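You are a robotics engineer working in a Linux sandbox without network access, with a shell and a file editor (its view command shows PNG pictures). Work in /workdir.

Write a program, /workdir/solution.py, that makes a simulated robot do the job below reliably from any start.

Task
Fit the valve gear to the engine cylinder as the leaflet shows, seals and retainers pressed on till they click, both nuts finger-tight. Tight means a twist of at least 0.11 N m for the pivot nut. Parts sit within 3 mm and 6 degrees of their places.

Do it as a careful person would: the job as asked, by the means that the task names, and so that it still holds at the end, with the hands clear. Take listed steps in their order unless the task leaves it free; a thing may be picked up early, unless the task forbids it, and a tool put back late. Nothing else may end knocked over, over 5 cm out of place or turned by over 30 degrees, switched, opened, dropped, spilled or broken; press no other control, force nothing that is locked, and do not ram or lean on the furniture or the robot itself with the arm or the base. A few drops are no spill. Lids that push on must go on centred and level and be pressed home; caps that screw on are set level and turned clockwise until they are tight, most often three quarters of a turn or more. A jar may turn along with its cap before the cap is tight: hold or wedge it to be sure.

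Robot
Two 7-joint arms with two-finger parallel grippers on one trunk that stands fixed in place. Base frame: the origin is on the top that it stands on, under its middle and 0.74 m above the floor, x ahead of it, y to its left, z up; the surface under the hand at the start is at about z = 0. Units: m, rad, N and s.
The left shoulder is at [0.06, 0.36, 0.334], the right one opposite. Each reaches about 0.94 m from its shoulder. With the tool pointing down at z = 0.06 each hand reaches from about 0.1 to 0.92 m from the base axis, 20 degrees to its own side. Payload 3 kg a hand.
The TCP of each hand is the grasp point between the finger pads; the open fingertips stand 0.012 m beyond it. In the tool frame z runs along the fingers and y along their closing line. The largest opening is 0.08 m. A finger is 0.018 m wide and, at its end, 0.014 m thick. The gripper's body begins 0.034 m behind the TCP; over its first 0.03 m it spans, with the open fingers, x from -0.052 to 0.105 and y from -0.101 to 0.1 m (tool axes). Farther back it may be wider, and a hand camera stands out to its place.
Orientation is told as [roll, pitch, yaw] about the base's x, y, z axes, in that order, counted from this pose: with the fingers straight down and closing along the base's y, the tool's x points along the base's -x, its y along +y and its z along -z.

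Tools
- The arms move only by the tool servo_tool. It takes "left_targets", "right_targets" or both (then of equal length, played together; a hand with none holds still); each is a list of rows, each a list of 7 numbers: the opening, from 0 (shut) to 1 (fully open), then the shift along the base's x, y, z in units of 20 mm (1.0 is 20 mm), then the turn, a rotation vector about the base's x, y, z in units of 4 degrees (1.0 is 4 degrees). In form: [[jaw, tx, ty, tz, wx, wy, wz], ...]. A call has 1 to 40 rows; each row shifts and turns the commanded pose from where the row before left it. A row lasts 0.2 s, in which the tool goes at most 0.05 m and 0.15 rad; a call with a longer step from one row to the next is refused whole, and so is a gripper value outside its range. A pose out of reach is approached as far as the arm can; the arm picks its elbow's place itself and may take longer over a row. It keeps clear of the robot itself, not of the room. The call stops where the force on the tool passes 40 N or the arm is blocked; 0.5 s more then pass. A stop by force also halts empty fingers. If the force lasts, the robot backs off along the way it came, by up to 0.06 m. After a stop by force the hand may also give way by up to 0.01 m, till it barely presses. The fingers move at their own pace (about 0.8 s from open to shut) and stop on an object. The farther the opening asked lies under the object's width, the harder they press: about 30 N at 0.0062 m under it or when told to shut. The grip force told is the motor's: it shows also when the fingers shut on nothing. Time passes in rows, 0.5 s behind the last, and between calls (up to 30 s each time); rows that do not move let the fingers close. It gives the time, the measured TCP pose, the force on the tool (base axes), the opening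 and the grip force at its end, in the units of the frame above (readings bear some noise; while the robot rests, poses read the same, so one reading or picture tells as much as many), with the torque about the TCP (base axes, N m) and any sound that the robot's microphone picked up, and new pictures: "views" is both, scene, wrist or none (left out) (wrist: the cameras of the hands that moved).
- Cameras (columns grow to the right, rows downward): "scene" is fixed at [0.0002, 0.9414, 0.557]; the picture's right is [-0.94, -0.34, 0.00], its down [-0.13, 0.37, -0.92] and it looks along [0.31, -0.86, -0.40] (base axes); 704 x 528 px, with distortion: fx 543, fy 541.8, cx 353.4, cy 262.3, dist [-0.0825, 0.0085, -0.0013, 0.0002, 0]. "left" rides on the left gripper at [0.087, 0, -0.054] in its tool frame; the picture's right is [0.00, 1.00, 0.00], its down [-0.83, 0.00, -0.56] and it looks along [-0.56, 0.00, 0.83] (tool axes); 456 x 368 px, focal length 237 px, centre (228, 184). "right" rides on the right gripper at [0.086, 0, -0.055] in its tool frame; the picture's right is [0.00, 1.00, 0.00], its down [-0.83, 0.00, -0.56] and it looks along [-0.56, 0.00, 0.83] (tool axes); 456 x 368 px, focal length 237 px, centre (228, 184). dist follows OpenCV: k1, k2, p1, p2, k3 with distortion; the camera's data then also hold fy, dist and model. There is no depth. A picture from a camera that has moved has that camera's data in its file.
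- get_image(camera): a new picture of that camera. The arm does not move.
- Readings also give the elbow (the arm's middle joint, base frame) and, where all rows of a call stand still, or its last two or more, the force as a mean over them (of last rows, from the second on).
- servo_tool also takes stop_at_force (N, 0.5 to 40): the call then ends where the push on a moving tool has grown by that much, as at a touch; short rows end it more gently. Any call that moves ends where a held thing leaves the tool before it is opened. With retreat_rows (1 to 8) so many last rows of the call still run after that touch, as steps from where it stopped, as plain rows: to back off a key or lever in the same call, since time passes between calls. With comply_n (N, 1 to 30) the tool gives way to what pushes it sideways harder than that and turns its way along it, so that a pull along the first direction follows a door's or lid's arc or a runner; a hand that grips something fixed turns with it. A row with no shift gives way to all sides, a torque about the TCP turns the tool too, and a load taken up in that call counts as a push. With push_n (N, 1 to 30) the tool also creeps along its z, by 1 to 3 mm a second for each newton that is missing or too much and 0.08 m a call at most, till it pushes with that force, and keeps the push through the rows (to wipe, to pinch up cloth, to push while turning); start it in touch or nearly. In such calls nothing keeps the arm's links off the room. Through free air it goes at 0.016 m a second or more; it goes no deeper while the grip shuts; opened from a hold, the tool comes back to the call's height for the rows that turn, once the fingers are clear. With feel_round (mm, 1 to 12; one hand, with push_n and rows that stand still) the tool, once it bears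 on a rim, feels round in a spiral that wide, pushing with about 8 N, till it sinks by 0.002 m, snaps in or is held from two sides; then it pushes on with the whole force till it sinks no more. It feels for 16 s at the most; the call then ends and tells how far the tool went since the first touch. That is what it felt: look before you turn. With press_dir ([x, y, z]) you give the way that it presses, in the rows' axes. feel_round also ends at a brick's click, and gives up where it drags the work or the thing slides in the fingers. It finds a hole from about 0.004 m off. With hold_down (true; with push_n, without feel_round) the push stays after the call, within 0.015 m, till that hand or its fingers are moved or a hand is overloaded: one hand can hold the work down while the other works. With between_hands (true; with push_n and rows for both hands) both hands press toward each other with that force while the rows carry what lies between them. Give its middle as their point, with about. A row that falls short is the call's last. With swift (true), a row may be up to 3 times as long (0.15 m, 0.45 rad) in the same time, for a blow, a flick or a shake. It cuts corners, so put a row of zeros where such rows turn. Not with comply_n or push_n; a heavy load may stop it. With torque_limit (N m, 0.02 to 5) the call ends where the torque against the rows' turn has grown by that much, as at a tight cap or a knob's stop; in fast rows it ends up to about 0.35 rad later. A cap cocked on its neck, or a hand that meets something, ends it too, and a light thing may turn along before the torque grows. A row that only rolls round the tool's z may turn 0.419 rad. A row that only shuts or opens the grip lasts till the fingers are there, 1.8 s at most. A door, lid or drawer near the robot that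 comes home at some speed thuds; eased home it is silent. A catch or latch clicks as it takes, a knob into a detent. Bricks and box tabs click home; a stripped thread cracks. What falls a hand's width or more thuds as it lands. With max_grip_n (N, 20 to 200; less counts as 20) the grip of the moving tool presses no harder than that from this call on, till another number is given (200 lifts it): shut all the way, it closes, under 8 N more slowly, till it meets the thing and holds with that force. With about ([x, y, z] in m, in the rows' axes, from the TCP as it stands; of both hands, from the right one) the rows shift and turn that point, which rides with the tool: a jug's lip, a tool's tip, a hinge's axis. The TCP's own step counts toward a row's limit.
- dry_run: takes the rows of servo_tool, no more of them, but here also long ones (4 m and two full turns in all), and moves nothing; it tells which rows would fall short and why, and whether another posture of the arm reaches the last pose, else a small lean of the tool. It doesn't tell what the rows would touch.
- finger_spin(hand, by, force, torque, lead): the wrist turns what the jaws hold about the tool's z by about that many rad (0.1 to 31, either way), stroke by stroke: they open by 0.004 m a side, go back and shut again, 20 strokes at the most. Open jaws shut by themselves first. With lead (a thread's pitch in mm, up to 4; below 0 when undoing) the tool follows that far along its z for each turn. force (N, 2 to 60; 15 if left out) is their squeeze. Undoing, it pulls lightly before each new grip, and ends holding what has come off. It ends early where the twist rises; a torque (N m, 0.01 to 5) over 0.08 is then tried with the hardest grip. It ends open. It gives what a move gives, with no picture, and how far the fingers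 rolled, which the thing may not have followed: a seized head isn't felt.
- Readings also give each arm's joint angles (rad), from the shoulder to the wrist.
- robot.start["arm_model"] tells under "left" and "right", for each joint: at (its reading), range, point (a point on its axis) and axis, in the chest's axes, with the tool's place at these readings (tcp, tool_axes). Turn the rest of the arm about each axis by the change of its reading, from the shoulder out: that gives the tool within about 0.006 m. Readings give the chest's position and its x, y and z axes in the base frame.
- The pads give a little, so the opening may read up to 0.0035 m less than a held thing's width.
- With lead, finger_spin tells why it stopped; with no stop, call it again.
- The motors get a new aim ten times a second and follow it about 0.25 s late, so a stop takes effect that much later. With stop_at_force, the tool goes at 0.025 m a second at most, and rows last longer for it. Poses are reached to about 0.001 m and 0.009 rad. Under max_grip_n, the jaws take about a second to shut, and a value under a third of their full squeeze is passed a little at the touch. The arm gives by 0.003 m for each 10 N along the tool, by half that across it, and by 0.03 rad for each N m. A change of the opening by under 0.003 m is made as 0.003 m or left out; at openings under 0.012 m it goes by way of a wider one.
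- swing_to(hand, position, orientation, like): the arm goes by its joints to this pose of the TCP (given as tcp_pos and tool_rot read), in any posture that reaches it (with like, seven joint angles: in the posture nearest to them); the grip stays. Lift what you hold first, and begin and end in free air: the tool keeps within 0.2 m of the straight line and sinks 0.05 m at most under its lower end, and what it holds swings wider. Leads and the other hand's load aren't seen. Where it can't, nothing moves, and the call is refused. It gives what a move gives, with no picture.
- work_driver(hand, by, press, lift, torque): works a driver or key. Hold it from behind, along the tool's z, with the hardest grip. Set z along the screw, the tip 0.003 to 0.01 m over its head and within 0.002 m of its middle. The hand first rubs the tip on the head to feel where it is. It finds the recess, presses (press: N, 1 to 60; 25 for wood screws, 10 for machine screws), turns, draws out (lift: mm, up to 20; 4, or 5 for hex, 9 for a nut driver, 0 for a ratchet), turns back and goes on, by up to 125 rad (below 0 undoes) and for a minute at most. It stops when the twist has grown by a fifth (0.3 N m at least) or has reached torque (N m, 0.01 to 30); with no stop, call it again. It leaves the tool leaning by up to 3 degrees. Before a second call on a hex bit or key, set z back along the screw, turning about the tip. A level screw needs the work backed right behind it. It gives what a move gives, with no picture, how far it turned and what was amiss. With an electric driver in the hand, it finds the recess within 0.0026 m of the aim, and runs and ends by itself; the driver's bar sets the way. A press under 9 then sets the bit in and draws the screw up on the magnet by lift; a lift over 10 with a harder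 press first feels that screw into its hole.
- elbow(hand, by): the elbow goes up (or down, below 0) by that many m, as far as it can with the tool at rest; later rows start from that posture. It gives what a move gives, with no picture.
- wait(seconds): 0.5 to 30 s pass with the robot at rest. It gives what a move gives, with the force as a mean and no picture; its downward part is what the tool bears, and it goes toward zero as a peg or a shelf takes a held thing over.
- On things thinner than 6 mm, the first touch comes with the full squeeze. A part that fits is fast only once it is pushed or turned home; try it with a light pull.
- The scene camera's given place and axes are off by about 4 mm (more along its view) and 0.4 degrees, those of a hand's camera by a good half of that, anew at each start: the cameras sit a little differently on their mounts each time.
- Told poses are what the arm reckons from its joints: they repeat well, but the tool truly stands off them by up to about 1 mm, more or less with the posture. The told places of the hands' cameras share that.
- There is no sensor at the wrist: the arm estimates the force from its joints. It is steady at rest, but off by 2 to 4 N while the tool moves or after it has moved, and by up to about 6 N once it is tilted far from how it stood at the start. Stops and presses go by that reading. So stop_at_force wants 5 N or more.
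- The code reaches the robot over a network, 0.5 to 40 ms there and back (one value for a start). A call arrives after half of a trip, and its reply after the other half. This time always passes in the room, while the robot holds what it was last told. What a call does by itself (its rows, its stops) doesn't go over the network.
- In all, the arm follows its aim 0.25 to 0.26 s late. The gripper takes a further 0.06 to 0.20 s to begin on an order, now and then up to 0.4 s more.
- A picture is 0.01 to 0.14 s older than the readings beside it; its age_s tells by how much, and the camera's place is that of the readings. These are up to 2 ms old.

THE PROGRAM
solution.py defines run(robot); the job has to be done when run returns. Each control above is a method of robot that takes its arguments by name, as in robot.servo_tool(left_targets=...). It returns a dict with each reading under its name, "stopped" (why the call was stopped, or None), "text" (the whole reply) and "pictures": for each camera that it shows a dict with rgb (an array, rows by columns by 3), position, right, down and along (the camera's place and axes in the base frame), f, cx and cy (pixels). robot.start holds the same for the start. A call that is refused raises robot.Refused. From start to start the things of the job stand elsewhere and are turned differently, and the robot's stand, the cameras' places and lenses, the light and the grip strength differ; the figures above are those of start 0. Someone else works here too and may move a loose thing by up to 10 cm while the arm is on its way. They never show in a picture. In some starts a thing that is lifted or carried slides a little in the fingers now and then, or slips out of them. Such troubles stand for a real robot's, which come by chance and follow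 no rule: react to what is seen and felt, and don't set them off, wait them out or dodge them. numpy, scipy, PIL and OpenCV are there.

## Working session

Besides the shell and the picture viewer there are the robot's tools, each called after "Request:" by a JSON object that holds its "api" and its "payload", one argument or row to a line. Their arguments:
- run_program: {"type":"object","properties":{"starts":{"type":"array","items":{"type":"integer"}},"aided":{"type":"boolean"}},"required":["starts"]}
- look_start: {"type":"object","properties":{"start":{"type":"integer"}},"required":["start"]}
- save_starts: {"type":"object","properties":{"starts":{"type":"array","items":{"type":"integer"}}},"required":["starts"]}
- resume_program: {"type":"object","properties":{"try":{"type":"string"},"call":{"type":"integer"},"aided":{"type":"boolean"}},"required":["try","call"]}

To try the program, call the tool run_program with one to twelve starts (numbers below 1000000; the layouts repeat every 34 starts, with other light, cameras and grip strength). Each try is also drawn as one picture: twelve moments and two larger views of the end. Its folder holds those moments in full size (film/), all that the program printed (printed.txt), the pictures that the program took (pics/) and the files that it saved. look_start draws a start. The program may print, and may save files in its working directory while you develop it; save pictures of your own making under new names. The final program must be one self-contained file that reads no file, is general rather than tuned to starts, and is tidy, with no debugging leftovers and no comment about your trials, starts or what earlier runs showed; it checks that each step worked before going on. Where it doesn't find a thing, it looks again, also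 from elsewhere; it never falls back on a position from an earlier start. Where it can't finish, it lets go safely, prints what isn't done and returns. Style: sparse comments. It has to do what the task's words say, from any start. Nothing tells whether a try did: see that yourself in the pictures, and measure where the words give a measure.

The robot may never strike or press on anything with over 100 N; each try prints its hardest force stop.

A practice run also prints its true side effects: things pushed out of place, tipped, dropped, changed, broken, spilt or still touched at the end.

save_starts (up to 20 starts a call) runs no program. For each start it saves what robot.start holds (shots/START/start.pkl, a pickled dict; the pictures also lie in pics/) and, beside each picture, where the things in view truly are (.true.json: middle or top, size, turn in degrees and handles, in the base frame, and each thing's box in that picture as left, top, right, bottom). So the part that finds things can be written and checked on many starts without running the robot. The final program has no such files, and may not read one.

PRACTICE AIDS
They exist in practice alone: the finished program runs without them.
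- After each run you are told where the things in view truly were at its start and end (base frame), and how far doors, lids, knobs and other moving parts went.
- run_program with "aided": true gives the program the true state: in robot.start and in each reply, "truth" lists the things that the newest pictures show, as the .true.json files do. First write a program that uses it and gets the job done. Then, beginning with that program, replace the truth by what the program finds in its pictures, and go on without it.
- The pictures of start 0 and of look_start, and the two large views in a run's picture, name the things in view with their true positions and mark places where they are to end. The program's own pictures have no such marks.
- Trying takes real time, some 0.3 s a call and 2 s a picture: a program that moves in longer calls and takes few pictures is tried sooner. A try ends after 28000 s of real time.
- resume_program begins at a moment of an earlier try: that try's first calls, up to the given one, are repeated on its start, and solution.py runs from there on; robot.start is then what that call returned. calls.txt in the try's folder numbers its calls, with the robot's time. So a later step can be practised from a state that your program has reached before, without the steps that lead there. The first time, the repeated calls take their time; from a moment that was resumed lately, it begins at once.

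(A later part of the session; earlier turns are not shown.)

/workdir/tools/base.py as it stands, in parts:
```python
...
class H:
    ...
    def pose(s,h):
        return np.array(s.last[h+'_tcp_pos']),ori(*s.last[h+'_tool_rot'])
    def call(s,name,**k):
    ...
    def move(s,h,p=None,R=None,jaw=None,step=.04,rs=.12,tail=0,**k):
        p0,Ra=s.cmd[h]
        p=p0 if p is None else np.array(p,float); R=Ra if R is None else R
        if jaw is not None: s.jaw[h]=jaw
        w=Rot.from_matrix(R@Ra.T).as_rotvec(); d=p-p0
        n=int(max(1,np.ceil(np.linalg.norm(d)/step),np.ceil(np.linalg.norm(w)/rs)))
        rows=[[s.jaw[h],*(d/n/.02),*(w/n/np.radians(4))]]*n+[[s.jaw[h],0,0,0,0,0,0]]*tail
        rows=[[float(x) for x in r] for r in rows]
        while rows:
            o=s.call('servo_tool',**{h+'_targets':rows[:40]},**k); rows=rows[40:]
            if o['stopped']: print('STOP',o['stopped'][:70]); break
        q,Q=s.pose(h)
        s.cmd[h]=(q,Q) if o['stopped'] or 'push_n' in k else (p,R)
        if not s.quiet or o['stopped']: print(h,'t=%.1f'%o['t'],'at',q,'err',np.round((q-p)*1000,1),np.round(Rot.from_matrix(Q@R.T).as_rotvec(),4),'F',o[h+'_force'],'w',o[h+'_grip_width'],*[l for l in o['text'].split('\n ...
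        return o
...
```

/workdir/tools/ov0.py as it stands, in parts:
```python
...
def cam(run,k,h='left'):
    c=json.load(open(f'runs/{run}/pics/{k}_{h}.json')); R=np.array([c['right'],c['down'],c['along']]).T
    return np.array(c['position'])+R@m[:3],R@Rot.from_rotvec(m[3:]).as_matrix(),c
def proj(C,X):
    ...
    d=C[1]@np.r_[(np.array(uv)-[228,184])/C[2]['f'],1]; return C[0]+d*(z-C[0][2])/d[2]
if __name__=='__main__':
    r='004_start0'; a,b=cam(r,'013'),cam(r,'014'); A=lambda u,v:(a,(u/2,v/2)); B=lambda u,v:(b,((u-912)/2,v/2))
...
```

Request:
{"api": "run_program", "payload": {
  "starts": [0,2,6,8,12,16,17,18,25,31],
  "aided": true
}}

```text
start 0: the program ran to its end; ended at 51 s after 27 calls; force stops 0; side effects: none; picture: runs/009_start0/film.png
truly, at the start (base frame, m): valve spring middle [0.284, 0.213, 0.017], turned -29.0 degrees; push rod middle [0.42, -0.096, 0.071], turned -90.0 degrees; rocker arm middle [0.209, 0.189, 0.007], turned 110.0 degrees; valve spring middle [0.458, 0.091, 0.017], turned 137.0 degrees; push rod middle [0.42, -0.144, 0.071], turned -90.0 degrees; rocker arm middle [0.285, -0.171, 0.007], turned -77.0 degrees; spring retainer middle [0.387, 0.339, 0.005], turned 29.0 degrees; pivot nut middle [0.397, -0.223, 0.008], turned 70.0 degrees; valve stem seal middle [0.444, 0.185, 0.006], turned 10.0 degrees; spring retainer middle [0.279, 0.166, 0.005], turned 3.0 degrees; pivot nut middle [0.61, -0.07, 0.008], turned 98.0 degrees; leaflet middle [0.607, 0.227, 0.133], turned -89.0 degrees
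truly, at the end (base frame, m): valve spring middle [0.284, 0.213, 0.017], turned -29.0 degrees; push rod middle [0.42, -0.096, 0.071], turned -90.0 degrees; rocker arm middle [0.209, 0.189, 0.007], turned 110.0 degrees; valve spring middle [0.458, 0.091, 0.017], turned 137.0 degrees; push rod middle [0.42, -0.144, 0.071], turned -90.0 degrees; rocker arm middle [0.285, -0.171, 0.007], turned -77.0 degrees; spring retainer middle [0.387, 0.339, 0.005], turned 29.0 degrees; pivot nut middle [0.397, -0.223, 0.008], turned 70.0 degrees; valve stem seal middle [0.444, 0.185, 0.006], turned 10.0 degrees; spring retainer middle [0.279, 0.166, 0.005], turned 3.0 degrees; pivot nut middle [0.61, -0.07, 0.008], turned 98.0 degrees; leaflet middle [0.607, 0.227, 0.133], turned -89.0 degrees

start 2: the program ran to its end; ended at 51 s after 27 calls; force stops 0; side effects: none; picture: runs/009_start2/film.png
truly, at the start (base frame, m): valve spring middle [0.205, 0.056, 0.017], turned -165.0 degrees; push rod middle [0.42, -0.096, 0.071], turned -90.0 degrees; rocker arm middle [0.233, 0.205, 0.007], turned 101.0 degrees; valve spring middle [0.382, 0.218, 0.017], turned -10.0 degrees; push rod middle [0.42, -0.144, 0.071], turned -90.0 degrees; rocker arm middle [0.299, -0.211, 0.007], turned 175.0 degrees; valve stem seal middle [0.241, 0.005, 0.006], turned 149.0 degrees; spring retainer middle [0.367, 0.262, 0.005], turned 90.0 degrees; pivot nut middle [0.25, -0.103, 0.008], turned -6.0 degrees; valve stem seal middle [0.345, 0.193, 0.006], turned -4.0 degrees; spring retainer middle [0.147, 0.225, 0.005], turned -169.0 degrees; pivot nut middle [0.318, -0.061, 0.008], turned 134.0 degrees; leaflet middle [0.609, 0.073, 0.133], turned -89.0 degrees
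truly, at the end (base frame, m): valve spring middle [0.205, 0.056, 0.017], turned -165.0 degrees; push rod middle [0.42, -0.096, 0.071], turned -90.0 degrees; rocker arm middle [0.233, 0.205, 0.007], turned 101.0 degrees; valve spring middle [0.382, 0.218, 0.017], turned -10.0 degrees; push rod middle [0.42, -0.144, 0.071], turned -90.0 degrees; rocker arm middle [0.299, -0.211, 0.007], turned 175.0 degrees; valve stem seal middle [0.241, 0.005, 0.006], turned 149.0 degrees; spring retainer middle [0.367, 0.262, 0.005], turned 90.0 degrees; pivot nut middle [0.25, -0.103, 0.008], turned -6.0 degrees; valve stem seal middle [0.345, 0.193, 0.006], turned -4.0 degrees; spring retainer middle [0.147, 0.225, 0.005], turned -169.0 degrees; pivot nut middle [0.318, -0.061, 0.008], turned 134.0 degrees; leaflet middle [0.609, 0.073, 0.133], turned -89.0 degrees

start 6: the program ran to its end; ended at 51 s after 27 calls; force stops 0; side effects: none; picture: runs/009_start6/film.png
truly, at the start (base frame, m): valve spring middle [0.405, -0.034, 0.017], turned 51.0 degrees; push rod middle [0.42, -0.096, 0.071], turned -90.0 degrees; rocker arm middle [0.449, 0.117, 0.007], turned 38.0 degrees; valve spring middle [0.345, -0.023, 0.017], turned -68.0 degrees; push rod middle [0.42, -0.144, 0.071], turned -90.0 degrees; rocker arm middle [0.273, -0.123, 0.007], turned -116.0 degrees; valve stem seal middle [0.424, 0.265, 0.006], turned -138.0 degrees; spring retainer middle [0.196, 0.086, 0.005], turned 42.0 degrees; pivot nut middle [0.069, -0.105, 0.008], turned 54.0 degrees; valve stem seal middle [0.41, 0.188, 0.006], turned 49.0 degrees; spring retainer middle [0.386, 0.227, 0.005], turned -89.0 degrees; pivot nut middle [0.119, 0.024, 0.008], turned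 161.0 degrees; leaflet middle [0.61, 0.128, 0.133], turned -85.0 degrees; input shaft middle [0.425, -0.375, 0.052], turned -90.0 degrees; dowel pin middle [0.372, -0.375, 0.023], turned -90.0 degrees
truly, at the end (base frame, m): valve spring middle [0.405, -0.034, 0.017], turned 51.0 degrees; push rod middle [0.42, -0.096, 0.071], turned -90.0 degrees; rocker arm middle [0.449, 0.117, 0.007], turned 38.0 degrees; valve spring middle [0.345, -0.023, 0.017], turned -68.0 degrees; push rod middle [0.42, -0.144, 0.071], turned -90.0 degrees; rocker arm middle [0.273, -0.123, 0.007], turned -116.0 degrees; valve stem seal middle [0.424, 0.265, 0.006], turned -138.0 degrees; spring retainer middle [0.196, 0.086, 0.005], turned 42.0 degrees; pivot nut middle [0.069, -0.105, 0.008], turned 54.0 degrees; valve stem seal middle [0.41, 0.188, 0.006], turned 49.0 degrees; spring retainer middle [0.386, 0.227, 0.005], turned -89.0 degrees; pivot nut middle [0.119, 0.024, 0.008], turned 161.0 degrees; leaflet middle [0.61, 0.128, 0.133], turned -85.0 degrees

start 8: the program ran to its end; ended at 51 s after 27 calls; force stops 0; side effects: none; picture: runs/009_start8/film.png
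truly, at the start (base frame, m): valve spring middle [0.124, 0.089, 0.017], turned -14.0 degrees; push rod middle [0.42, -0.046, 0.071], turned -90.0 degrees; rocker arm middle [0.415, 0.013, 0.007], turned -27.0 degrees; valve spring middle [0.429, 0.223, 0.017], turned -103.0 degrees; push rod middle [0.42, -0.094, 0.071], turned -90.0 degrees; rocker arm middle [0.378, -0.183, 0.007], turned 59.0 degrees; valve stem seal middle [0.232, 0.113, 0.006], turned 102.0 degrees; spring retainer middle [0.216, 0.244, 0.005], turned -67.0 degrees; pivot nut middle [0.195, 0.004, 0.008], turned 129.0 degrees; valve stem seal middle [0.304, 0.027, 0.006], turned -100.0 degrees; spring retainer middle [0.201, 0.449, 0.005], turned 153.0 degrees; pivot nut middle [0.249, -0.012, 0.008], turned 53.0 degrees; leaflet middle [0.603, 0.127, 0.133], turned -94.0 degrees
truly, at the end (base frame, m): valve spring middle [0.124, 0.089, 0.017], turned -14.0 degrees; push rod middle [0.42, -0.046, 0.071], turned -90.0 degrees; rocker arm middle [0.415, 0.013, 0.007], turned -27.0 degrees; valve spring middle [0.429, 0.223, 0.017], turned -103.0 degrees; push rod middle [0.42, -0.094, 0.071], turned -90.0 degrees; rocker arm middle [0.378, -0.183, 0.007], turned 59.0 degrees; valve stem seal middle [0.232, 0.113, 0.006], turned 102.0 degrees; spring retainer middle [0.216, 0.244, 0.005], turned -67.0 degrees; pivot nut middle [0.195, 0.004, 0.008], turned 129.0 degrees; valve stem seal middle [0.304, 0.027, 0.006], turned -100.0 degrees; spring retainer middle [0.201, 0.449, 0.005], turned 153.0 degrees; pivot nut middle [0.249, -0.012, 0.008], turned 53.0 degrees; leaflet middle [0.603, 0.127, 0.133], turned -94.0 degrees

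start 12: the program ran to its end; ended at 53 s after 27 calls; force stops 0; side effects: none; picture: runs/009_start12/film.png
truly, at the start (base frame, m): valve spring middle [0.411, 0.258, 0.017], turned 106.0 degrees; push rod middle [0.42, -0.046, 0.071], turned -90.0 degrees; rocker arm middle [0.572, -0.07, 0.007], turned 20.0 degrees; valve spring middle [0.334, 0.28, 0.017], turned -56.0 degrees; push rod middle [0.42, -0.094, 0.071], turned -90.0 degrees; rocker arm middle [0.189, 0.191, 0.007], turned -93.0 degrees; valve stem seal middle [0.288, 0.274, 0.006], turned -54.0 degrees; valve stem seal middle [0.161, -0.004, 0.006], turned 77.0 degrees; spring retainer middle [0.516, 0.031, 0.005], turned 157.0 degrees; pivot nut middle [0.481, -0.16, 0.008], turned -54.0 degrees; leaflet middle [0.597, 0.317, 0.133], turned -100.0 degrees
truly, at the end (base frame, m): valve spring middle [0.411, 0.258, 0.017], turned 106.0 degrees; push rod middle [0.42, -0.046, 0.071], turned -90.0 degrees; rocker arm middle [0.572, -0.07, 0.007], turned 20.0 degrees; valve spring middle [0.334, 0.28, 0.017], turned -56.0 degrees; push rod middle [0.42, -0.094, 0.071], turned -90.0 degrees; rocker arm middle [0.189, 0.191, 0.007], turned -93.0 degrees; valve stem seal middle [0.288, 0.274, 0.006], turned -54.0 degrees; spring retainer middle [0.337, 0.021, 0.005], turned 65.0 degrees; pivot nut middle [0.345, -0.098, 0.008], turned -94.0 degrees; valve stem seal middle [0.161, -0.004, 0.006], turned 77.0 degrees; spring retainer middle [0.516, 0.031, 0.005], turned 157.0 degrees; pivot nut middle [0.481, -0.16, 0.008], turned -54.0 degrees; leaflet middle [0.597, 0.317, 0.133], turned -100.0 degrees

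start 16: the program ran to its end; ended at 35 s after 20 calls; force stops 0; side effects: none; picture: runs/009_start16/film.png
truly, at the start (base frame, m): valve spring middle [0.372, 0.389, 0.017], turned -91.0 degrees; push rod middle [0.42, 0.104, 0.071], turned -90.0 degrees; rocker arm middle [0.44, 0.41, 0.007], turned 28.0 degrees; valve spring middle [0.244, 0.394, 0.017], turned 168.0 degrees; push rod middle [0.42, 0.056, 0.071], turned -90.0 degrees; rocker arm middle [0.287, 0.129, 0.007], turned -155.0 degrees; valve stem seal middle [0.371, 0.52, 0.006], turned -72.0 degrees; spring retainer middle [0.304, 0.426, 0.005], turned -10.0 degrees; pivot nut middle [0.221, 0.038, 0.008], turned 45.0 degrees; valve stem seal middle [0.235, 0.265, 0.006], turned 25.0 degrees; spring retainer middle [0.449, 0.292, 0.005], turned 41.0 degrees; pivot nut middle [0.319, -0.083, 0.008], turned 63.0 degrees; leaflet middle [0.629, 0.384, 0.133], turned -89.0 degrees; input shaft middle [0.425, -0.175, 0.052], turned -90.0 degrees
truly, at the end (base frame, m): valve spring middle [0.372, 0.389, 0.017], turned -91.0 degrees; push rod middle [0.42, 0.104, 0.071], turned -90.0 degrees; rocker arm middle [0.44, 0.41, 0.007], turned 28.0 degrees; valve spring middle [0.244, 0.394, 0.017], turned 168.0 degrees; push rod middle [0.42, 0.056, 0.071], turned -90.0 degrees; rocker arm middle [0.287, 0.129, 0.007], turned -155.0 degrees; valve stem seal middle [0.371, 0.52, 0.006], turned -72.0 degrees; spring retainer middle [0.304, 0.426, 0.005], turned -10.0 degrees; pivot nut middle [0.221, 0.038, 0.008], turned 45.0 degrees; valve stem seal middle [0.235, 0.265, 0.006], turned 25.0 degrees; spring retainer middle [0.449, 0.292, 0.005], turned 41.0 degrees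; pivot nut middle [0.319, -0.083, 0.008], turned 63.0 degrees; input shaft middle [0.425, -0.175, 0.052], turned -90.0 degrees; dowel pin middle [0.372, -0.175, 0.023], turned -90.0 degrees; idler shaft middle [0.425, -0.235, 0.033], turned -90.0 degrees; dowel pin middle [0.372, -0.23, 0.023], turned -90.0 degrees

start 17: the program ran to its end; ended at 51 s after 27 calls; force stops 0; side effects: none; picture: runs/009_start17/film.png
truly, at the start (base frame, m): valve spring middle [0.361, 0.205, 0.017], turned 106.0 degrees; push rod middle [0.37, -0.096, 0.071], turned -90.0 degrees; rocker arm middle [0.331, -0.264, 0.007], turned -165.0 degrees; valve spring middle [0.25, 0.346, 0.017], turned -143.0 degrees; push rod middle [0.37, -0.144, 0.071], turned -90.0 degrees; rocker arm middle [0.209, -0.123, 0.007], turned -76.0 degrees; valve stem seal middle [0.314, 0.232, 0.006], turned 118.0 degrees; spring retainer middle [0.253, 0.191, 0.005], turned 75.0 degrees; pivot nut middle [0.298, -0.173, 0.008], turned -94.0 degrees; spring retainer middle [0.384, 0.103, 0.005], turned 16.0 degrees; pivot nut middle [0.192, 0.007, 0.008], turned 72.0 degrees; leaflet middle [0.576, 0.23, 0.133], turned -88.0 degrees
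truly, at the end (base frame, m): valve spring middle [0.361, 0.205, 0.017], turned 106.0 degrees; push rod middle [0.37, -0.096, 0.071], turned -90.0 degrees; rocker arm middle [0.331, -0.264, 0.007], turned -165.0 degrees; valve spring middle [0.25, 0.346, 0.017], turned -143.0 degrees; push rod middle [0.37, -0.144, 0.071], turned -90.0 degrees; rocker arm middle [0.209, -0.123, 0.007], turned -76.0 degrees; valve stem seal middle [0.314, 0.232, 0.006], turned 118.0 degrees; spring retainer middle [0.253, 0.191, 0.005], turned 75.0 degrees; pivot nut middle [0.298, -0.173, 0.008], turned -94.0 degrees; valve stem seal middle [0.352, -0.024, 0.006], turned -172.0 degrees; spring retainer middle [0.384, 0.103, 0.005], turned 16.0 degrees; pivot nut middle [0.192, 0.007, 0.008], turned 72.0 degrees; leaflet middle [0.576, 0.23, 0.133], turned -88.0 degrees

start 18: the program ran to its end; ended at 50 s after 27 calls; force stops 0; side effects: none; picture: runs/009_start18/film.png
truly, at the start (base frame, m): valve spring middle [0.471, 0.015, 0.017], turned 45.0 degrees; push rod middle [0.42, -0.096, 0.071], turned -90.0 degrees; rocker arm middle [0.412, -0.237, 0.007], turned -17.0 degrees; valve spring middle [0.173, 0.143, 0.017], turned -51.0 degrees; push rod middle [0.42, -0.144, 0.071], turned -90.0 degrees; valve stem seal middle [0.479, 0.142, 0.006], turned -99.0 degrees; pivot nut middle [0.253, -0.048, 0.008], turned -39.0 degrees; valve stem seal middle [0.201, 0.021, 0.006], turned -98.0 degrees; spring retainer middle [0.308, 0.291, 0.005], turned -118.0 degrees; pivot nut middle [0.161, -0.179, 0.008], turned -18.0 degrees; leaflet middle [0.614, 0.154, 0.133], turned -87.0 degrees; input shaft middle [0.425, -0.375, 0.052], turned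 -90.0 degrees; dowel pin middle [0.372, -0.375, 0.023], turned -90.0 degrees; idler shaft middle [0.425, -0.435, 0.033], turned -90.0 degrees
truly, at the end (base frame, m): valve spring middle [0.471, 0.015, 0.017], turned 45.0 degrees; push rod middle [0.42, -0.096, 0.071], turned -90.0 degrees; rocker arm middle [0.412, -0.237, 0.007], turned -17.0 degrees; valve spring middle [0.173, 0.143, 0.017], turned -51.0 degrees; push rod middle [0.42, -0.144, 0.071], turned -90.0 degrees; valve stem seal middle [0.479, 0.142, 0.006], turned -99.0 degrees; spring retainer middle [0.354, 0.195, 0.005], turned 14.0 degrees; pivot nut middle [0.253, -0.048, 0.008], turned -39.0 degrees; valve stem seal middle [0.201, 0.021, 0.006], turned -98.0 degrees; spring retainer middle [0.308, 0.291, 0.005], turned -118.0 degrees; pivot nut middle [0.161, -0.179, 0.008], turned -18.0 degrees; leaflet middle [0.614, 0.154, 0.133], turned -87.0 degrees

start 25: the program ran to its end; ended at 37 s after 20 calls; force stops 0; side effects: none; picture: runs/009_start25/film.png
truly, at the start (base frame, m): valve spring middle [0.317, 0.613, 0.017], turned -114.0 degrees; push rod middle [0.42, 0.204, 0.071], turned -90.0 degrees; rocker arm middle [0.227, 0.451, 0.007], turned 127.0 degrees; valve spring middle [0.464, 0.394, 0.017], turned -55.0 degrees; push rod middle [0.42, 0.156, 0.071], turned -90.0 degrees; valve stem seal middle [0.425, 0.515, 0.006], turned 56.0 degrees; spring retainer middle [0.256, 0.287, 0.005], turned -117.0 degrees; pivot nut middle [0.168, 0.48, 0.008], turned 108.0 degrees; valve stem seal middle [0.242, 0.57, 0.006], turned -18.0 degrees; spring retainer middle [0.427, 0.709, 0.005], turned 61.0 degrees; pivot nut middle [0.354, 0.261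, 0.008], turned 114.0 degrees; input shaft middle [0.425, -0.075, 0.052], turned -90.0 degrees; dowel pin middle [0.372, -0.075, 0.023], turned -90.0 degrees; idler shaft middle [0.425, -0.135, 0.033], turned -90.0 degrees; leaflet middle [0.634, 0.48, 0.133], turned -90.0 degrees; dowel pin middle [0.372, -0.13, 0.023], turned -90.0 degrees
truly, at the end (base frame, m): valve spring middle [0.317, 0.613, 0.017], turned -114.0 degrees; push rod middle [0.42, 0.204, 0.071], turned -90.0 degrees; rocker arm middle [0.227, 0.451, 0.007], turned 127.0 degrees; valve spring middle [0.464, 0.394, 0.017], turned -55.0 degrees; push rod middle [0.42, 0.156, 0.071], turned -90.0 degrees; rocker arm middle [0.163, 0.07, 0.007], turned 164.0 degrees; valve stem seal middle [0.425, 0.515, 0.006], turned 56.0 degrees; spring retainer middle [0.256, 0.287, 0.005], turned -117.0 degrees; pivot nut middle [0.168, 0.48, 0.008], turned 108.0 degrees; valve stem seal middle [0.242, 0.57, 0.006], turned -18.0 degrees; spring retainer middle [0.427, 0.709, 0.005], turned 61.0 degrees; pivot nut middle [0.354, 0.261, 0.008], turned 114.0 degrees; input shaft middle [0.425, -0.075, 0.052], turned -90.0 degrees; dowel pin middle [0.372, -0.075, 0.023], turned -90.0 degrees; idler shaft middle [0.425, -0.135, 0.033], turned -90.0 degrees; dowel pin middle [0.372, -0.13, 0.023], turned -90.0 degrees

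start 31: the program ran to its end; ended at 50 s after 27 calls; force stops 0; side effects: none; picture: runs/009_start31/film.png
truly, at the start (base frame, m): valve spring middle [0.276, -0.05, 0.017], turned -159.0 degrees; push rod middle [0.42, -0.096, 0.071], turned -90.0 degrees; rocker arm middle [0.271, 0.195, 0.007], turned -43.0 degrees; valve spring middle [0.149, 0.145, 0.017], turned 30.0 degrees; push rod middle [0.42, -0.144, 0.071], turned -90.0 degrees; rocker arm middle [0.113, 0.029, 0.007], turned -43.0 degrees; valve stem seal middle [0.131, 0.191, 0.006], turned 34.0 degrees; spring retainer middle [0.142, 0.26, 0.005], turned -149.0 degrees; pivot nut middle [0.174, -0.059, 0.008], turned -4.0 degrees; valve stem seal middle [0.231, 0.059, 0.006], turned 107.0 degrees; spring retainer middle [0.337, -0.051, 0.005], turned -38.0 degrees; pivot nut middle [0.41, -0.039, 0.008], turned -7.0 degrees; leaflet middle [0.58, 0.128, 0.133], turned -79.0 degrees
truly, at the end (base frame, m): valve spring middle [0.276, -0.05, 0.017], turned -159.0 degrees; push rod middle [0.42, -0.096, 0.071], turned -90.0 degrees; rocker arm middle [0.271, 0.195, 0.007], turned -43.0 degrees; valve spring middle [0.149, 0.145, 0.017], turned 30.0 degrees; push rod middle [0.42, -0.144, 0.071], turned -90.0 degrees; rocker arm middle [0.113, 0.029, 0.007], turned -43.0 degrees; valve stem seal middle [0.131, 0.191, 0.006], turned 34.0 degrees; spring retainer middle [0.142, 0.26, 0.005], turned -149.0 degrees; pivot nut middle [0.174, -0.059, 0.008], turned -4.0 degrees; valve stem seal middle [0.231, 0.059, 0.006], turned 107.0 degrees; spring retainer middle [0.337, -0.051, 0.005], turned -38.0 degrees; pivot nut middle [0.41, -0.039, 0.008], turned -7.0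 degrees; leaflet middle [0.58, 0.128, 0.133], turned -79.0 degrees
```

```bash
cd /workdir; cat runs/009_start0/dry.txt; du -sh runs; df -h . | tail -1
```

```text
[{'stopped': None, 'text': "left hand would fall short: row 1, 2 (row 1: the arm would meet the robot's body; short by 0.156 m and 0.0 rad; no clear posture reaches the last pose from here)", 'left hand would fall short': "row 1, 2 (row 1: the arm would meet the robot's body; short by 0.156 m and 0.0 rad; no clear posture reaches the last pose from here)", 'pictures': {}}, {'stopped': None, 'text': "left hand would fall short: row 1, 2, 3 (row 1: the arm would meet the robot's body; short by 0.0 m and 0.977 rad; another posture of the arm reaches the last pose)", 'left hand would fall short': "row 1, 2, 3 (row 1: the arm would meet the robot's body; short by 0.0 m and 0.977 rad; another posture of the arm reaches the last pose)", 'pictures': {}}, {'stopped': None, 'text': 'left hand would fall short: row 1 (row 1: the arm would meet the other arm; short by 0.548 m and 0.0 rad; no clear posture reaches the last pose from here)', 'left hand would fall short': 'row 1 (row 1: the arm would meet the other arm; short by 0.548 m and 0.0 rad; no clear posture reaches the last pose from here)', 'pictures': {}}]283M	runs
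/dev/vda        252G  1.8G   80G   3% /
```

```bash
cd /workdir; mkdir -p src; cat > src/10_geom.py <<'E'
"""Fits seals, springs, retainers, push rods, rocker arms and nuts to the engine cylinder."""
import itertools

import cv2
import numpy as np
from scipy import ndimage
from scipy.spatial.transform import Rotation

MM = 0.001
UP = np.array([0.0, 0.0, 1.0])
FINGERS_DOWN = np.diag([-1.0, 1.0, -1.0])


class Trouble(Exception):
    """A step did not work out."""


def turn(*vector):
    return Rotation.from_rotvec(vector).as_matrix()


def turn_of(matrix):
    return Rotation.from_matrix(matrix).as_rotvec()


def attitude(yaw=0.0, pitch=0.0, roll=0.0):
    return turn(0, 0, yaw) @ turn(0, pitch, 0) @ turn(roll, 0, 0) @ FINGERS_DOWN


def wrap(angle):
    return (angle + np.pi) % (2 * np.pi) - np.pi


def norm(vectors):
    return np.linalg.norm(vectors, axis=-1)


def unit(vectors):
    return vectors / np.maximum(norm(vectors), 1e-12)[..., None]


class Pose:
    def __init__(self, place=(0, 0, 0), axes=np.eye(3)):
        self.p, self.R = np.array(place, float), np.array(axes, float)

    @staticmethod
    def flat(x, y, z=0.0, yaw=0.0):
        return Pose((x, y, z), turn(0, 0, yaw))

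    @staticmethod
    def step(six):
        return Pose(six[:3], turn(*six[3:6]))

    @property
    def yaw(self):
        return np.arctan2(self.R[1, 0], self.R[0, 0])

    def __matmul__(self, other):
        return Pose(self(other.p), self.R @ other.R)

    def __call__(self, points):
        return np.asarray(points) @ self.R.T + self.p

    def inverse(self):
        return Pose(-self.R.T @ self.p, self.R.T)

    def shifted(self, by):
        return Pose(self.p + by, self.R)

    def raised(self, by):
        return self.shifted(by * UP)


E
cat > src/20_shape.py <<'E'
class Shape:
    """The visible edges of a rigid thing, built from sizes in mm.

    An edge's sign is +1 where its outer side is the brighter one, 0 where that is open.
    """

    def __init__(self):
        self.fixed, self.walls, self.posts, self.boxes = [], [], [], []

    def _add(self, points, along, outward, sign):
        columns = np.broadcast_arrays(np.array(points) * MM, along, outward)
        self.fixed.append(np.c_[np.hstack(columns), np.full(len(points), sign)])
        return self

    def ring(self, x, y, z, radius, sign=0):
        angle = np.linspace(0, 2 * np.pi, int(np.clip(4 * radius, 16, 40)), endpoint=False)
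        outward = np.c_[np.cos(angle), np.sin(angle), 0 * angle]
        return self._add(radius * outward + (x, y, z), np.cross(UP, outward), outward, sign)

    def line(self, start, end, sign=0, pitch=4):
        start, end = np.array(start, float), np.array(end, float)
        count = max(2, int(norm(end - start) / pitch))
        points = start + (end - start) * ((np.arange(count) + 0.5) / count)[:, None]
        along = unit(end - start)
        return self._add(points, along, np.cross(along, UP), sign)

    def outline(self, corners, z, sign=0, pitch=4, skip=0.0):
        """Corners go anticlockwise; skip leaves out that much at each one."""
        corners = np.c_[corners, np.full(len(corners), z)]
        for start, end in zip(corners, np.roll(corners, -1, 0)):
            gap = skip * unit(end - start)
            self.line(start + gap, end - gap, sign, pitch)
        return self

    def wall(self, x, y, low, high, radius, sign=0, pitch=2.5):
        for z in np.linspace(low, high, max(2, int((high - low) / pitch))):
            self.walls.append([x * MM, y * MM, z * MM, radius * MM, sign])
        return self

    def post(self, x, y, low, high, radius):
        self.posts.append(np.array([x, y, low, high, radius]) * MM)
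        return self

    def box(self, low, high):
        self.boxes.append(np.array([low, high]) * MM)
        return self

    def hides(self, points, eye):
        rays = eye - points
        rays[np.abs(rays) < 1e-9] = 1e-9
        hidden = np.zeros(len(points), bool)
        for x, y, low, high, radius in self.posts:
            offset = points[:, :2] - (x, y)
            a = np.sum(rays[:, :2] ** 2, 1)
            b = np.sum(offset * rays[:, :2], 1)
            root = b * b - a * (np.sum(offset ** 2, 1) - radius ** 2)
            half = np.sqrt(np.maximum(root, 0))
            ends = (np.array([[low], [high]]) - points[:, 2]) / rays[:, 2]
            enter = np.maximum((-b - half) / a, ends.min(0))
            leave = np.minimum((-b + half) / a, ends.max(0))
            hidden |= (leave > np.maximum(enter, 0) + 1e-4) & (enter < 1)
        for corners in self.boxes:
            ends = (corners[:, None] - points) / rays
            enter, leave = ends.min(0).max(1), ends.max(0).min(1)
            hidden |= (leave > np.maximum(enter, 0) + 1e-4) & (enter < 1)
        return hidden

    def edges(self, eye):
        """Rows of point, tangent, outward direction and sign, as seen from the eye."""
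        rows = list(self.fixed)
        if self.walls:
            walls = np.array(self.walls)
            toward = (eye - walls[:, :3]) * (1, 1, 0)
            cosine = np.minimum(walls[:, 3] / norm(toward), 1)[:, None]
            toward = unit(toward)
            for side in (1, -1):
                outward = cosine * toward + side * np.sqrt(1 - cosine ** 2) * np.cross(UP, toward)
                points = walls[:, :3] + walls[:, 3:4] * outward
                rows.append(np.c_[points, np.tile(UP, (len(walls), 1)), outward, walls[:, 4]])
        rows = np.vstack(rows)
        return rows[~self.hides(rows[:, :3], eye)]


def rectangle(x0, x1, half_width):
    return [(x1, -half_width), (x1, half_width), (x0, half_width), (x0, -half_width)]


E
cat > src/30_view.py <<'E'
class View:
    """One picture of a hand's camera."""

    def __init__(self, picture, arm):
        self.arm, self.opening = arm, arm.opening
        self.told = camera_pose(picture)
        self.tool = self.told @ arm.mount.inverse()
        self.rgb = picture["rgb"].astype(np.float32)
        self.size = np.array(self.rgb.shape[1::-1])
        self.focal = np.array([picture["f"], picture.get("fy", picture["f"])])
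        self.centre = np.array([picture["cx"], picture["cy"]]) - 0.5
        if picture.get("dist") is not None:
            lens = np.c_[np.r_[np.diag(self.focal), [[0, 0]]], np.r_[self.centre, 1]]
            self.rgb = cv2.undistort(self.rgb, lens, np.array(picture["dist"], float))
        self.smooth = cv2.GaussianBlur(self.rgb, (0, 0), 0.6)
        self.clear = np.ones(self.rgb.shape[:2], np.float32)
        for side in (1, -1):
            for piece in FINGER:
                self.cover(self.tool((piece + (0, self.opening / 2, 0)) * (1, side, 1)))

    @property
    def camera(self):
        return self.told @ self.arm.fix

    def pixels(self, local):
        return self.centre + self.focal * local[..., :2] / np.maximum(local[..., 2:], 1e-3)

    def project(self, points):
        return self.pixels(self.camera.inverse()(points))

    def on_plane(self, pixels, z):
        camera = self.camera
        flat = (np.asarray(pixels) - self.centre) / self.focal
        rays = np.concatenate([flat, np.ones_like(flat[..., :1])], -1) @ camera.R.T
        return camera.p + rays * ((z - camera.p[2]) / np.minimum(rays[..., 2:], -1e-3))

    def cover(self, corners, mask=None, margin=3):
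        """Marks what lies behind a convex solid as out of sight."""
        mask = self.clear if mask is None else mask
        hull = cv2.convexHull(np.clip(self.project(corners), -5000, 5000).round().astype(np.int32))
        cv2.fillConvexPoly(mask, hull, 0)
        cv2.polylines(mask, [hull], True, 0, 2 * margin)

    def sees(self, pixels, mask=None):
        inside = np.all((pixels > 3) & (pixels < self.size - 4), -1)
        return inside & (sample(self.clear if mask is None else mask, pixels) > 0.99)

    def trace(self, rows, placed):
        """Pixels and outward normals of edge rows; placed is the thing in the camera's frame."""
        pixels = self.pixels(placed(rows[:, :3]))
        along = unit(self.pixels(placed(rows[:, :3] + 1e-4 * rows[:, 3:6])) - pixels)
        normals = np.c_[along[:, 1], -along[:, 0]]
        outward = self.pixels(placed(rows[:, :3] + 1e-4 * rows[:, 6:9])) - pixels
        return pixels, normals * np.where(np.sum(normals * outward, 1) < 0, -1, 1)[:, None]

    def nearest_edges(self, pixels, normals, signs, reach):
        """Offsets along the normals to the likeliest edge within reach, with weights."""
        steps = np.arange(-reach - 1.5, reach + 1.6, 0.5)
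        lines = pixels[:, None] + normals[:, None] * steps[:, None]
        along = np.c_[normals[:, 1], -normals[:, 0]][:, None]
        profile = sum(sample(self.smooth, lines + k * along) for k in (-0.8, 0, 0.8)) / 3
        slope = profile[:, 2:] - profile[:, :-2]
        strength = np.where(signs[:, None] == 0, norm(slope) / np.sqrt(3),
                            np.maximum(signs[:, None] * slope.mean(-1), 0))
        before, middle, after = strength[:, :-2], strength[:, 1:-1], strength[:, 2:]
        steps = steps[2:-2]
        peaks = (middle >= before) & (middle > after)
        merit = peaks * middle / (middle + 12) * np.exp(-0.7 * (steps / reach) ** 2)
        best = np.arange(len(pixels)), merit.argmax(1)
        bend = np.minimum(before[best] - 2 * middle[best] + after[best], -1e-6)
        offset = steps[best[1]] + 0.5 * np.clip(0.5 * (before[best] - after[best]) / bend, -1, 1)
        return offset, peaks[best] * middle[best] ** 2 / (middle[best] ** 2 + 5 ** 2)


def camera_pose(picture):
    axes = np.c_[picture["right"], picture["down"], picture["along"]]
    return Pose(picture["position"], Rotation.from_matrix(axes).as_matrix())


def sample(image, pixels):
    flat = np.clip(np.asarray(pixels, np.float32).reshape(-1, 2), -1e4, 1e4)
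    padded = np.zeros((-(-max(len(flat), 1) // 512) * 512, 2), np.float32)
    padded[:len(flat)] = flat
    values = cv2.remap(image, padded.reshape(-1, 512, 2), None, cv2.INTER_LINEAR,
                       borderMode=cv2.BORDER_REPLICATE)
    values = values.reshape(-1, *image.shape[2:])[:len(flat)]
    return values.reshape(*np.shape(pixels)[:-1], *image.shape[2:])


def fit_edges(shape, views, place, guess, spread, reaches=(5, 3, 2, 1.5, 1.5), held=False,
              prior=None):
    """Moves a shape till its edges lie on those of the pictures.

    place(values, view) is the shape's pose in that camera's frame; spread is how far the values
    may be off the prior. Gives the values and the share of edges met in each picture.
    """
    values, spread = np.array(guess, float), np.array(spread, float)
    prior = values.copy() if prior is None else np.array(prior, float)
    for reach in reaches:
        matches = []
        for view in views:
            placed = place(values, view)
            rows = shape.edges(placed.inverse().p)
            pixels, normals = view.trace(rows, placed)
            seen = view.sees(pixels, np.ones_like(view.clear) if held else None)
            rows, pixels, normals = rows[seen], pixels[seen], normals[seen]
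            offset, weight = view.nearest_edges(pixels, normals, rows[:, 9], reach)
            matches.append((view, rows[:, :3], normals, np.sum(pixels * normals, 1) + offset, weight))

        def misses(trial):
            return [np.sum(view.pixels(place(trial, view)(points)) * normals, 1) - target
                    for view, points, normals, target, _ in matches]

        weights = np.concatenate([match[4] for match in matches])
        error = np.concatenate(misses(values))
        slopes = np.column_stack([(np.concatenate(misses(values + 1e-3 * step)) - error) / 1e-3
                                  for step in np.diag(spread)])
        change = np.zeros(len(values))
        for _ in range(5):
            trust = weights / (1 + ((error + slopes @ change) / (0.3 * reach)) ** 2) ** 2
            change = -np.linalg.solve(slopes.T @ (trust[:, None] * slopes) + np.eye(len(values)),
                                      slopes.T @ (trust * error) + (values - prior) / spread)
        values += change * spread
    support = [np.sum(match[4] * (np.abs(miss) < 0.8)) / max(len(miss), 20)
               for match, miss in zip(matches, misses(values))]
    return values, np.array(support)


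E
cat > src/25_models.py <<'E'
def block(x, y, z):
    return np.array(list(itertools.product(x, y, z))) * MM


# One finger from its pad outward, in the tool's frame.
FINGER = [block((-9, 9), (-0.5, 14), (-7, 12)),
          np.r_[block((-9, 9), (7, 15), (-5,)), block((-11, 11), (14, 27), (-26,))],
          block((-11, 11), (4, 27), (-45, -26))]

E
cat > tools/dev.py <<'E'
import glob,pickle,json,os,sys
import numpy as np
src=''.join(open(f).read() for f in sorted(glob.glob('/workdir/src/*.py')))
exec(compile(src,'src','exec'),globals())
np.set_printoptions(precision=2,suppress=True,linewidth=170)
class FakeArm:
    def __init__(s,start,h):
        s.name=h; s.opening=.08; s.fix=Pose()
        tool=Pose(start[h+'_tcp_pos'],Rotation.from_euler('xyz',start[h+'_tool_rot']).as_matrix()@FINGERS_DOWN)
        s.mount=tool.inverse()@camera_pose(start['pictures'][h])
def load(d):
    """views of an old-style log: returns arms, views by hand, truth"""
    n=int(d.rstrip('/').split('start')[-1]); st=pickle.load(open(f'/workdir/shots/{n}/start.pkl','rb'))
    arms={h:FakeArm(st,h) for h in('left','right')}; V={'left':[],'right':[]}; T={}
    for name,k,o in pickle.load(open(d+'/log.pkl','rb')):
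        for h in arms:
            if h+'_grip_width' in o: arms[h].opening=o[h+'_grip_width']
        for h,p in o.get('pictures',{}).items():
            if h in V: V[h].append(View(p,arms[h])); V[h][-1].truth=o.get('truth')
        for t in o.get('truth',[]): T[(t['name'],*t['centre'])]=t
    return arms,V,list(T.values())
def engine_truth(T):
    r=np.mean([t['centre'] for t in T if t['name']=='push rod'],0); return np.array([r[0]-.08,r[1]+.2,0])
def draw(view,items,centre=None,half=90,sc=4,gam=1):
    """items: (shape, pose in camera)"""
    c=view.pixels(items[0][1](centre if centre is not None else [0,0,0])).astype(int)
    x0,y0=np.clip(c-half,0,view.size-2*half)
    im=(255*(view.rgb[y0:y0+2*half,x0:x0+2*half,::-1]/255)**gam).astype(np.uint8)
    im=cv2.resize(im,None,fx=sc,fy=sc,interpolation=cv2.INTER_CUBIC)
    for sh,pl in items:
        rows=sh.edges(pl.inverse().p); px=view.pixels(pl(rows[:,:3])); ok=view.sees(px)
        for p,o in zip((px-[x0,y0]+.5)*sc-.5,ok): cv2.circle(im,tuple(np.int32(p*8)),8,(0,255,0) if o else (255,0,255),-1,cv2.LINE_AA,3)
    return im
def sheet(ims,cols,fn='/workdir/v/a.png'):
    ims=list(ims)
    while len(ims)%cols: ims.append(np.zeros_like(ims[0]))
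    cv2.imwrite(fn,np.vstack([np.hstack(ims[i:i+cols]) for i in range(0,len(ims),cols)]))
DATA=sorted(glob.glob('/workdir/runs/008_*')+glob.glob('/workdir/runs/009_*'))
E
cat > tools/dims.py <<'E'
exec(open('/workdir/tools/dev.py').read())
D=dict(hx=-25,vx=26,y=21,hr=3.5,hz=103,deck=105,sr=5,sh=148,tr=3.9,tz=165,tt=167,ttr=2.5,gr=7.5,gz=110,vr=3,vz=150,px=65,py=70,pz=10,ix=41,iy=41,cr=5.5)
def feats(D):
    F={}
    def S(n): return F.setdefault(n,Shape())
    for y in(-D['y'],D['y']):
        S('hole').ring(D['hx'],y,D['hz'],D['hr'],1); S('chamfer').ring(D['hx'],y,D['deck'],D['cr'])
        S('stud').wall(0,y,D['deck']+2,D['sh']-2,D['sr'],1); S('foot').ring(0,y,D['deck'],D['sr'],1)
        S('thread').wall(0,y,D['sh']+3,D['tz']-1,D['tr'],1); S('top').ring(0,y,D['tz'],D['tr'],1); S('shoulder').ring(0,y,D['sh'],D['sr'],0)
        S('guide0').ring(D['vx'],y,D['deck'],D['gr'],0); S('guide1').ring(D['vx'],y,D['gz'],D['gr'],0)
        S('stem').wall(D['vx'],y,D['gz']+3,D['vz']-1,D['vr']); S('stemtop').ring(D['vx'],y,D['vz'],D['vr'])
    S('plate').outline(rectangle(-D['px'],D['px'],D['py']),D['pz'],1,6,3)
    S('inner').outline(rectangle(-D['ix'],D['ix'],D['iy']),D['deck'],0,5,8)
    for s in F.values():
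        for y in(-D['y'],D['y']):
            s.post(0,y,100,D['sh'],D['sr']-.3).post(0,y,100,D['tz']-.2,D['tr']-.3).post(D['vx'],y,100,D['gz']-.3,D['gr']-.3).post(D['vx'],y,100,D['vz']-.3,D['vr']-.3)
        s.box((-48,-49,11),(48,49,100)).box((-20,-57,20),(57,57,95))
    return F
def merged(F):
    s=Shape()
    for f in F.values(): s.fixed+=f.fixed; s.walls+=f.walls; s.posts=f.posts; s.boxes=f.boxes
    return s
sets=[]
for d in DATA:
    arms,V,T=load(d); E=engine_truth(T)
    for h,vs in V.items():
        vs=vs[5:] if h=='left' else vs[3:]
        if vs: sets.append([d,h,vs,E,np.r_[np.zeros(6),E,0]])
place=lambda x,v:(v.told@Pose.step(x)).inverse()@Pose.flat(*x[6:])
sp=[.003]*3+[.005]*3+[.005,.005,.003,.02]
if __name__=='__main__':
  keys=[k for k in D if k not in('tt','ttr')]
  for it in range(4):
    F=feats(D); sh=merged(F); H=np.eye(len(keys))*1.; g=np.zeros(len(keys)); stat={n:[] for n in F}
    Fd=[feats({**D,k:D[k]+.01}) for k in keys]
    for s in sets:
        pri=np.r_[np.zeros(6),s[3],0]
        s[4],sup=fit_edges(sh,s[2],place,s[4],sp,(10,7,5,3,2,1.5) if it==0 else (2,1.5),prior=pri)
        if it==3: print(s[0][-10:],s[1],np.r_[s[4][:6],s[4][6:9]-s[3],s[4][9]]*1000,sup)
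        J=[];r=[];W=[]
        for v in s[2]:
            pl=place(s[4],v); eye=pl.inverse().p; pls=[place(s[4]+1e-3*st,v) for st in np.diag(sp)]
            for n,f in F.items():
                def allrows(f):
                    p,b=f.posts,f.boxes; f.posts=[];f.boxes=[]; rr=f.edges(eye); f.posts,f.boxes=p,b; return rr
                rows=allrows(f); px,nr=v.trace(rows,pl); ok=v.sees(px)&~f.hides(rows[:,:3],eye)
                if not ok.any(): continue
                off,w=v.nearest_edges(px[ok],nr[ok],rows[ok,9],2.5 if it<2 else 1.5)
                cols=[]
                for fd in Fd:
                    r2=allrows(fd[n]); cols.append(np.sum((v.pixels(pl(r2[:,:3]))-px)*nr,1)[ok]/.01 if len(r2)==len(rows) else np.zeros(ok.sum()))
                cols+=[np.sum((v.pixels(p2(rows[:,:3]))-px)*nr,1)[ok]/1e-3 for p2 in pls]
                J.append(np.array(cols).T); r.append(off); W.append(w/(1+(off/(1. if it<2 else .5))**2)**2); stat[n].append(np.c_[off,w])
        J=np.vstack(J);r=np.concatenate(r);W=np.concatenate(W); A=J.T@(W[:,None]*J); b=J.T@(W*r); m=len(keys)
        A[m:,m:]+=np.eye(10)*10; b[m:]-=10*(s[4]-pri)/sp
        K=A[:m,m:]@np.linalg.inv(A[m:,m:]); H+=A[:m,:m]-K@A[m:,:m]; g+=b[:m]-K@b[m:]
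    for k,dv in zip(keys,np.linalg.solve(H,g)): D[k]+=dv*1.3
    print({k:round(float(D[k]),2) for k in keys})
  for n,a in stat.items():
    a=np.vstack(a); print(n,len(a),'w %.2f inl %.2f med %.2f mad %.2f'%(a[:,1].mean(),np.mean(a[:,1]*(abs(a[:,0])<.8)),np.median(a[a[:,1]>.5,0]),np.median(abs(a[a[:,1]>.5,0]))))
  s=sets[2]; sheet([draw(v,[(merged(feats(D)),place(s[4],v))],[0,0,.12],100,3) for v in s[2]],3)
E
time python3 tools/dims.py
```

```text
{'hx': -24.99, 'vx': 25.88, 'y': 20.96, 'hr': 3.44, 'hz': 103.36, 'deck': 105.55, 'sr': 5.34, 'sh': 149.35, 'tr': 3.97, 'tz': 165.5, 'gr': 7.7, 'gz': 110.24, 'vr': 3.11, 'vz': 149.68, 'px': 64.99, 'py': 69.88, 'pz': 4.84, 'ix': 41.52, 'iy': 40.79, 'cr': 5.45}
{'hx': -24.99, 'vx': 25.85, 'y': 20.95, 'hr': 3.44, 'hz': 103.35, 'deck': 105.67, 'sr': 5.39, 'sh': 149.83, 'tr': 3.96, 'tz': 165.65, 'gr': 7.73, 'gz': 110.2, 'vr': 3.19, 'vz': 149.41, 'px': 64.98, 'py': 69.87, 'pz': 4.76, 'ix': 41.66, 'iy': 40.67, 'cr': 5.44}
{'hx': -24.99, 'vx': 25.89, 'y': 20.96, 'hr': 3.44, 'hz': 103.36, 'deck': 105.64, 'sr': 5.4, 'sh': 149.98, 'tr': 3.93, 'tz': 165.77, 'gr': 7.73, 'gz': 110.23, 'vr': 3.23, 'vz': 149.42, 'px': 65.02, 'py': 69.91, 'pz': 4.67, 'ix': 41.7, 'iy': 40.66, 'cr': 5.45}
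008_start1 left [ 3.45  1.8   0.7   0.58 -1.21  2.25  0.95 -1.01  0.15 -1.29] [0.77 0.78 0.8  0.81 0.81 0.83]
008_start1 right [ 1.86 -1.32  1.16  0.6  -2.77 -2.91  0.83  0.53 -0.27 -0.19] [0.77 0.75 0.74 0.78 0.8  0.76]
008_start4 left [ 2.3  -1.65 -1.18 -1.    3.09 -0.77 -0.65 -0.35  0.34 -0.96] [0.77 0.8  0.76 0.77 0.75 0.77]
009_start0 left [-0.91  3.78  0.36 -0.8   0.84  3.02 -0.96 -0.29  0.35  1.42] [0.74 0.79 0.76 0.79 0.79 0.78]
009_start0 right [-0.76 -0.79  0.81 -0.94  4.17 -6.64 -0.17 -1.   -0.29  3.59] [0.71 0.69 0.7  0.75 0.76 0.68]
09_start12 left [ 1.27  1.07  0.41  0.52 -3.5   0.34 -0.1   0.1   0.6  -5.64] [0.81 0.84 0.83 0.81 0.82 0.71]
09_start12 right [-1.05 -1.49  1.32 -1.04  2.08 -0.89 -0.43 -0.82 -1.21 -2.42] [0.69 0.65 0.7  0.72 0.73 0.68]
09_start16 left [-0.67  2.5  -1.75  1.64 -3.39 -0.24 -0.24 -0.15  0.86 -1.93] [0.82 0.82 0.82 0.8  0.76 0.85]
09_start17 left [-2.62  0.02  3.    1.56  4.11  0.49 -0.97 -0.61  0.22  0.1 ] [0.58 0.72 0.71 0.72 0.71 0.74]
09_start17 right [-0.9   0.01 -0.04 -0.21 -1.9   3.28  0.87 -0.29  0.59 -3.42] [0.73 0.73 0.69 0.75 0.76 0.6 ]
09_start18 left [ 2.    0.79  4.22 -5.71 -0.38 -4.89 -0.82  0.35 -0.19 -0.77] [0.73 0.75 0.77 0.78 0.74 0.75]
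09_start18 right [ 1.44  0.09 -0.05  0.2  -2.7   4.21  0.22  0.09 -0.12 -0.95] [0.67 0.7  0.61 0.7  0.72 0.68]
009_start2 left [-0.12 -0.84  3.93 -3.86 -0.79  0.66  0.43 -0.48  0.18 -1.51] [0.71 0.77 0.79 0.75 0.76 0.75]
009_start2 right [ 0.56  0.98  1.23 -2.13  3.96 -4.38  0.43  0.38 -0.72 -0.79] [0.7  0.69 0.69 0.69 0.71 0.68]
09_start25 left [-1.19  1.37 -2.08  6.87  0.39  3.39  0.84  0.25  0.41 -0.2 ] [0.8  0.83 0.82 0.83 0.79 0.83]
09_start31 left [ 0.03 -0.98  5.15 -1.81 -1.02 -5.06 -0.23  0.76 -0.68  2.27] [0.72 0.78 0.79 0.77 0.74 0.79]
09_start31 right [-1.3  -0.82  4.4  -1.62 -0.52 -0.22 -0.9  -0.46 -0.69  0.37] [0.6  0.6  0.65 0.65 0.67 0.66]
009_start6 left [-0.56 -0.73  0.39  2.28  1.54 -1.07  0.43 -0.61  0.04  2.79] [0.81 0.82 0.81 0.8  0.81 0.83]
009_start6 right [ 0.53  1.25 -0.57  0.45  0.36 -0.12  0.84  0.86  0.36 -0.21] [0.66 0.64 0.66 0.68 0.69 0.73]
009_start8 left [-1.68 -0.67 -0.95 -2.75  1.59  0.4   0.02  1.06  0.1   3.78] [0.68 0.71 0.74 0.74 0.76 0.75]
009_start8 right [ 0.36 -0.2   4.2  -2.81 -2.52 -1.23 -0.33  0.17 -0.13 -2.19] [0.78 0.79 0.83 0.8  0.84 0.77]
{'hx': -24.99, 'vx': 25.91, 'y': 20.97, 'hr': 3.44, 'hz': 103.34, 'deck': 105.61, 'sr': 5.4, 'sh': 150.09, 'tr': 3.92, 'tz': 165.81, 'gr': 7.73, 'gz': 110.21, 'vr': 3.24, 'vz': 149.41, 'px': 65.03, 'py': 69.93, 'pz': 4.62, 'ix': 41.72, 'iy': 40.66, 'cr': 5.45}
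hole 4032 w 0.97 inl 0.94 med -0.01 mad 0.15
chamfer 5292 w 0.85 inl 0.83 med -0.01 mad 0.13
stud 8064 w 0.88 inl 0.79 med -0.08 mad 0.22
foot 3047 w 0.93 inl 0.91 med 0.10 mad 0.17
thread 2016 w 0.83 inl 0.57 med 0.14 mad 0.33
top 4032 w 0.79 inl 0.64 med -0.01 mad 0.33
shoulder 3966 w 0.89 inl 0.71 med -0.04 mad 0.34
guide0 3126 w 0.90 inl 0.86 med -0.00 mad 0.16
guide1 5181 w 0.85 inl 0.72 med 0.01 mad 0.23
stem 6217 w 0.78 inl 0.66 med 0.00 mad 0.32
stemtop 4032 w 0.82 inl 0.69 med 0.02 mad 0.28
plate 4220 w 0.93 inl 0.93 med -0.02 mad 0.12
inner 5907 w 0.64 inl 0.51 med 0.02 mad 0.32
real	0m19.006s
user	0m26.699s
sys	0m0.797s
```

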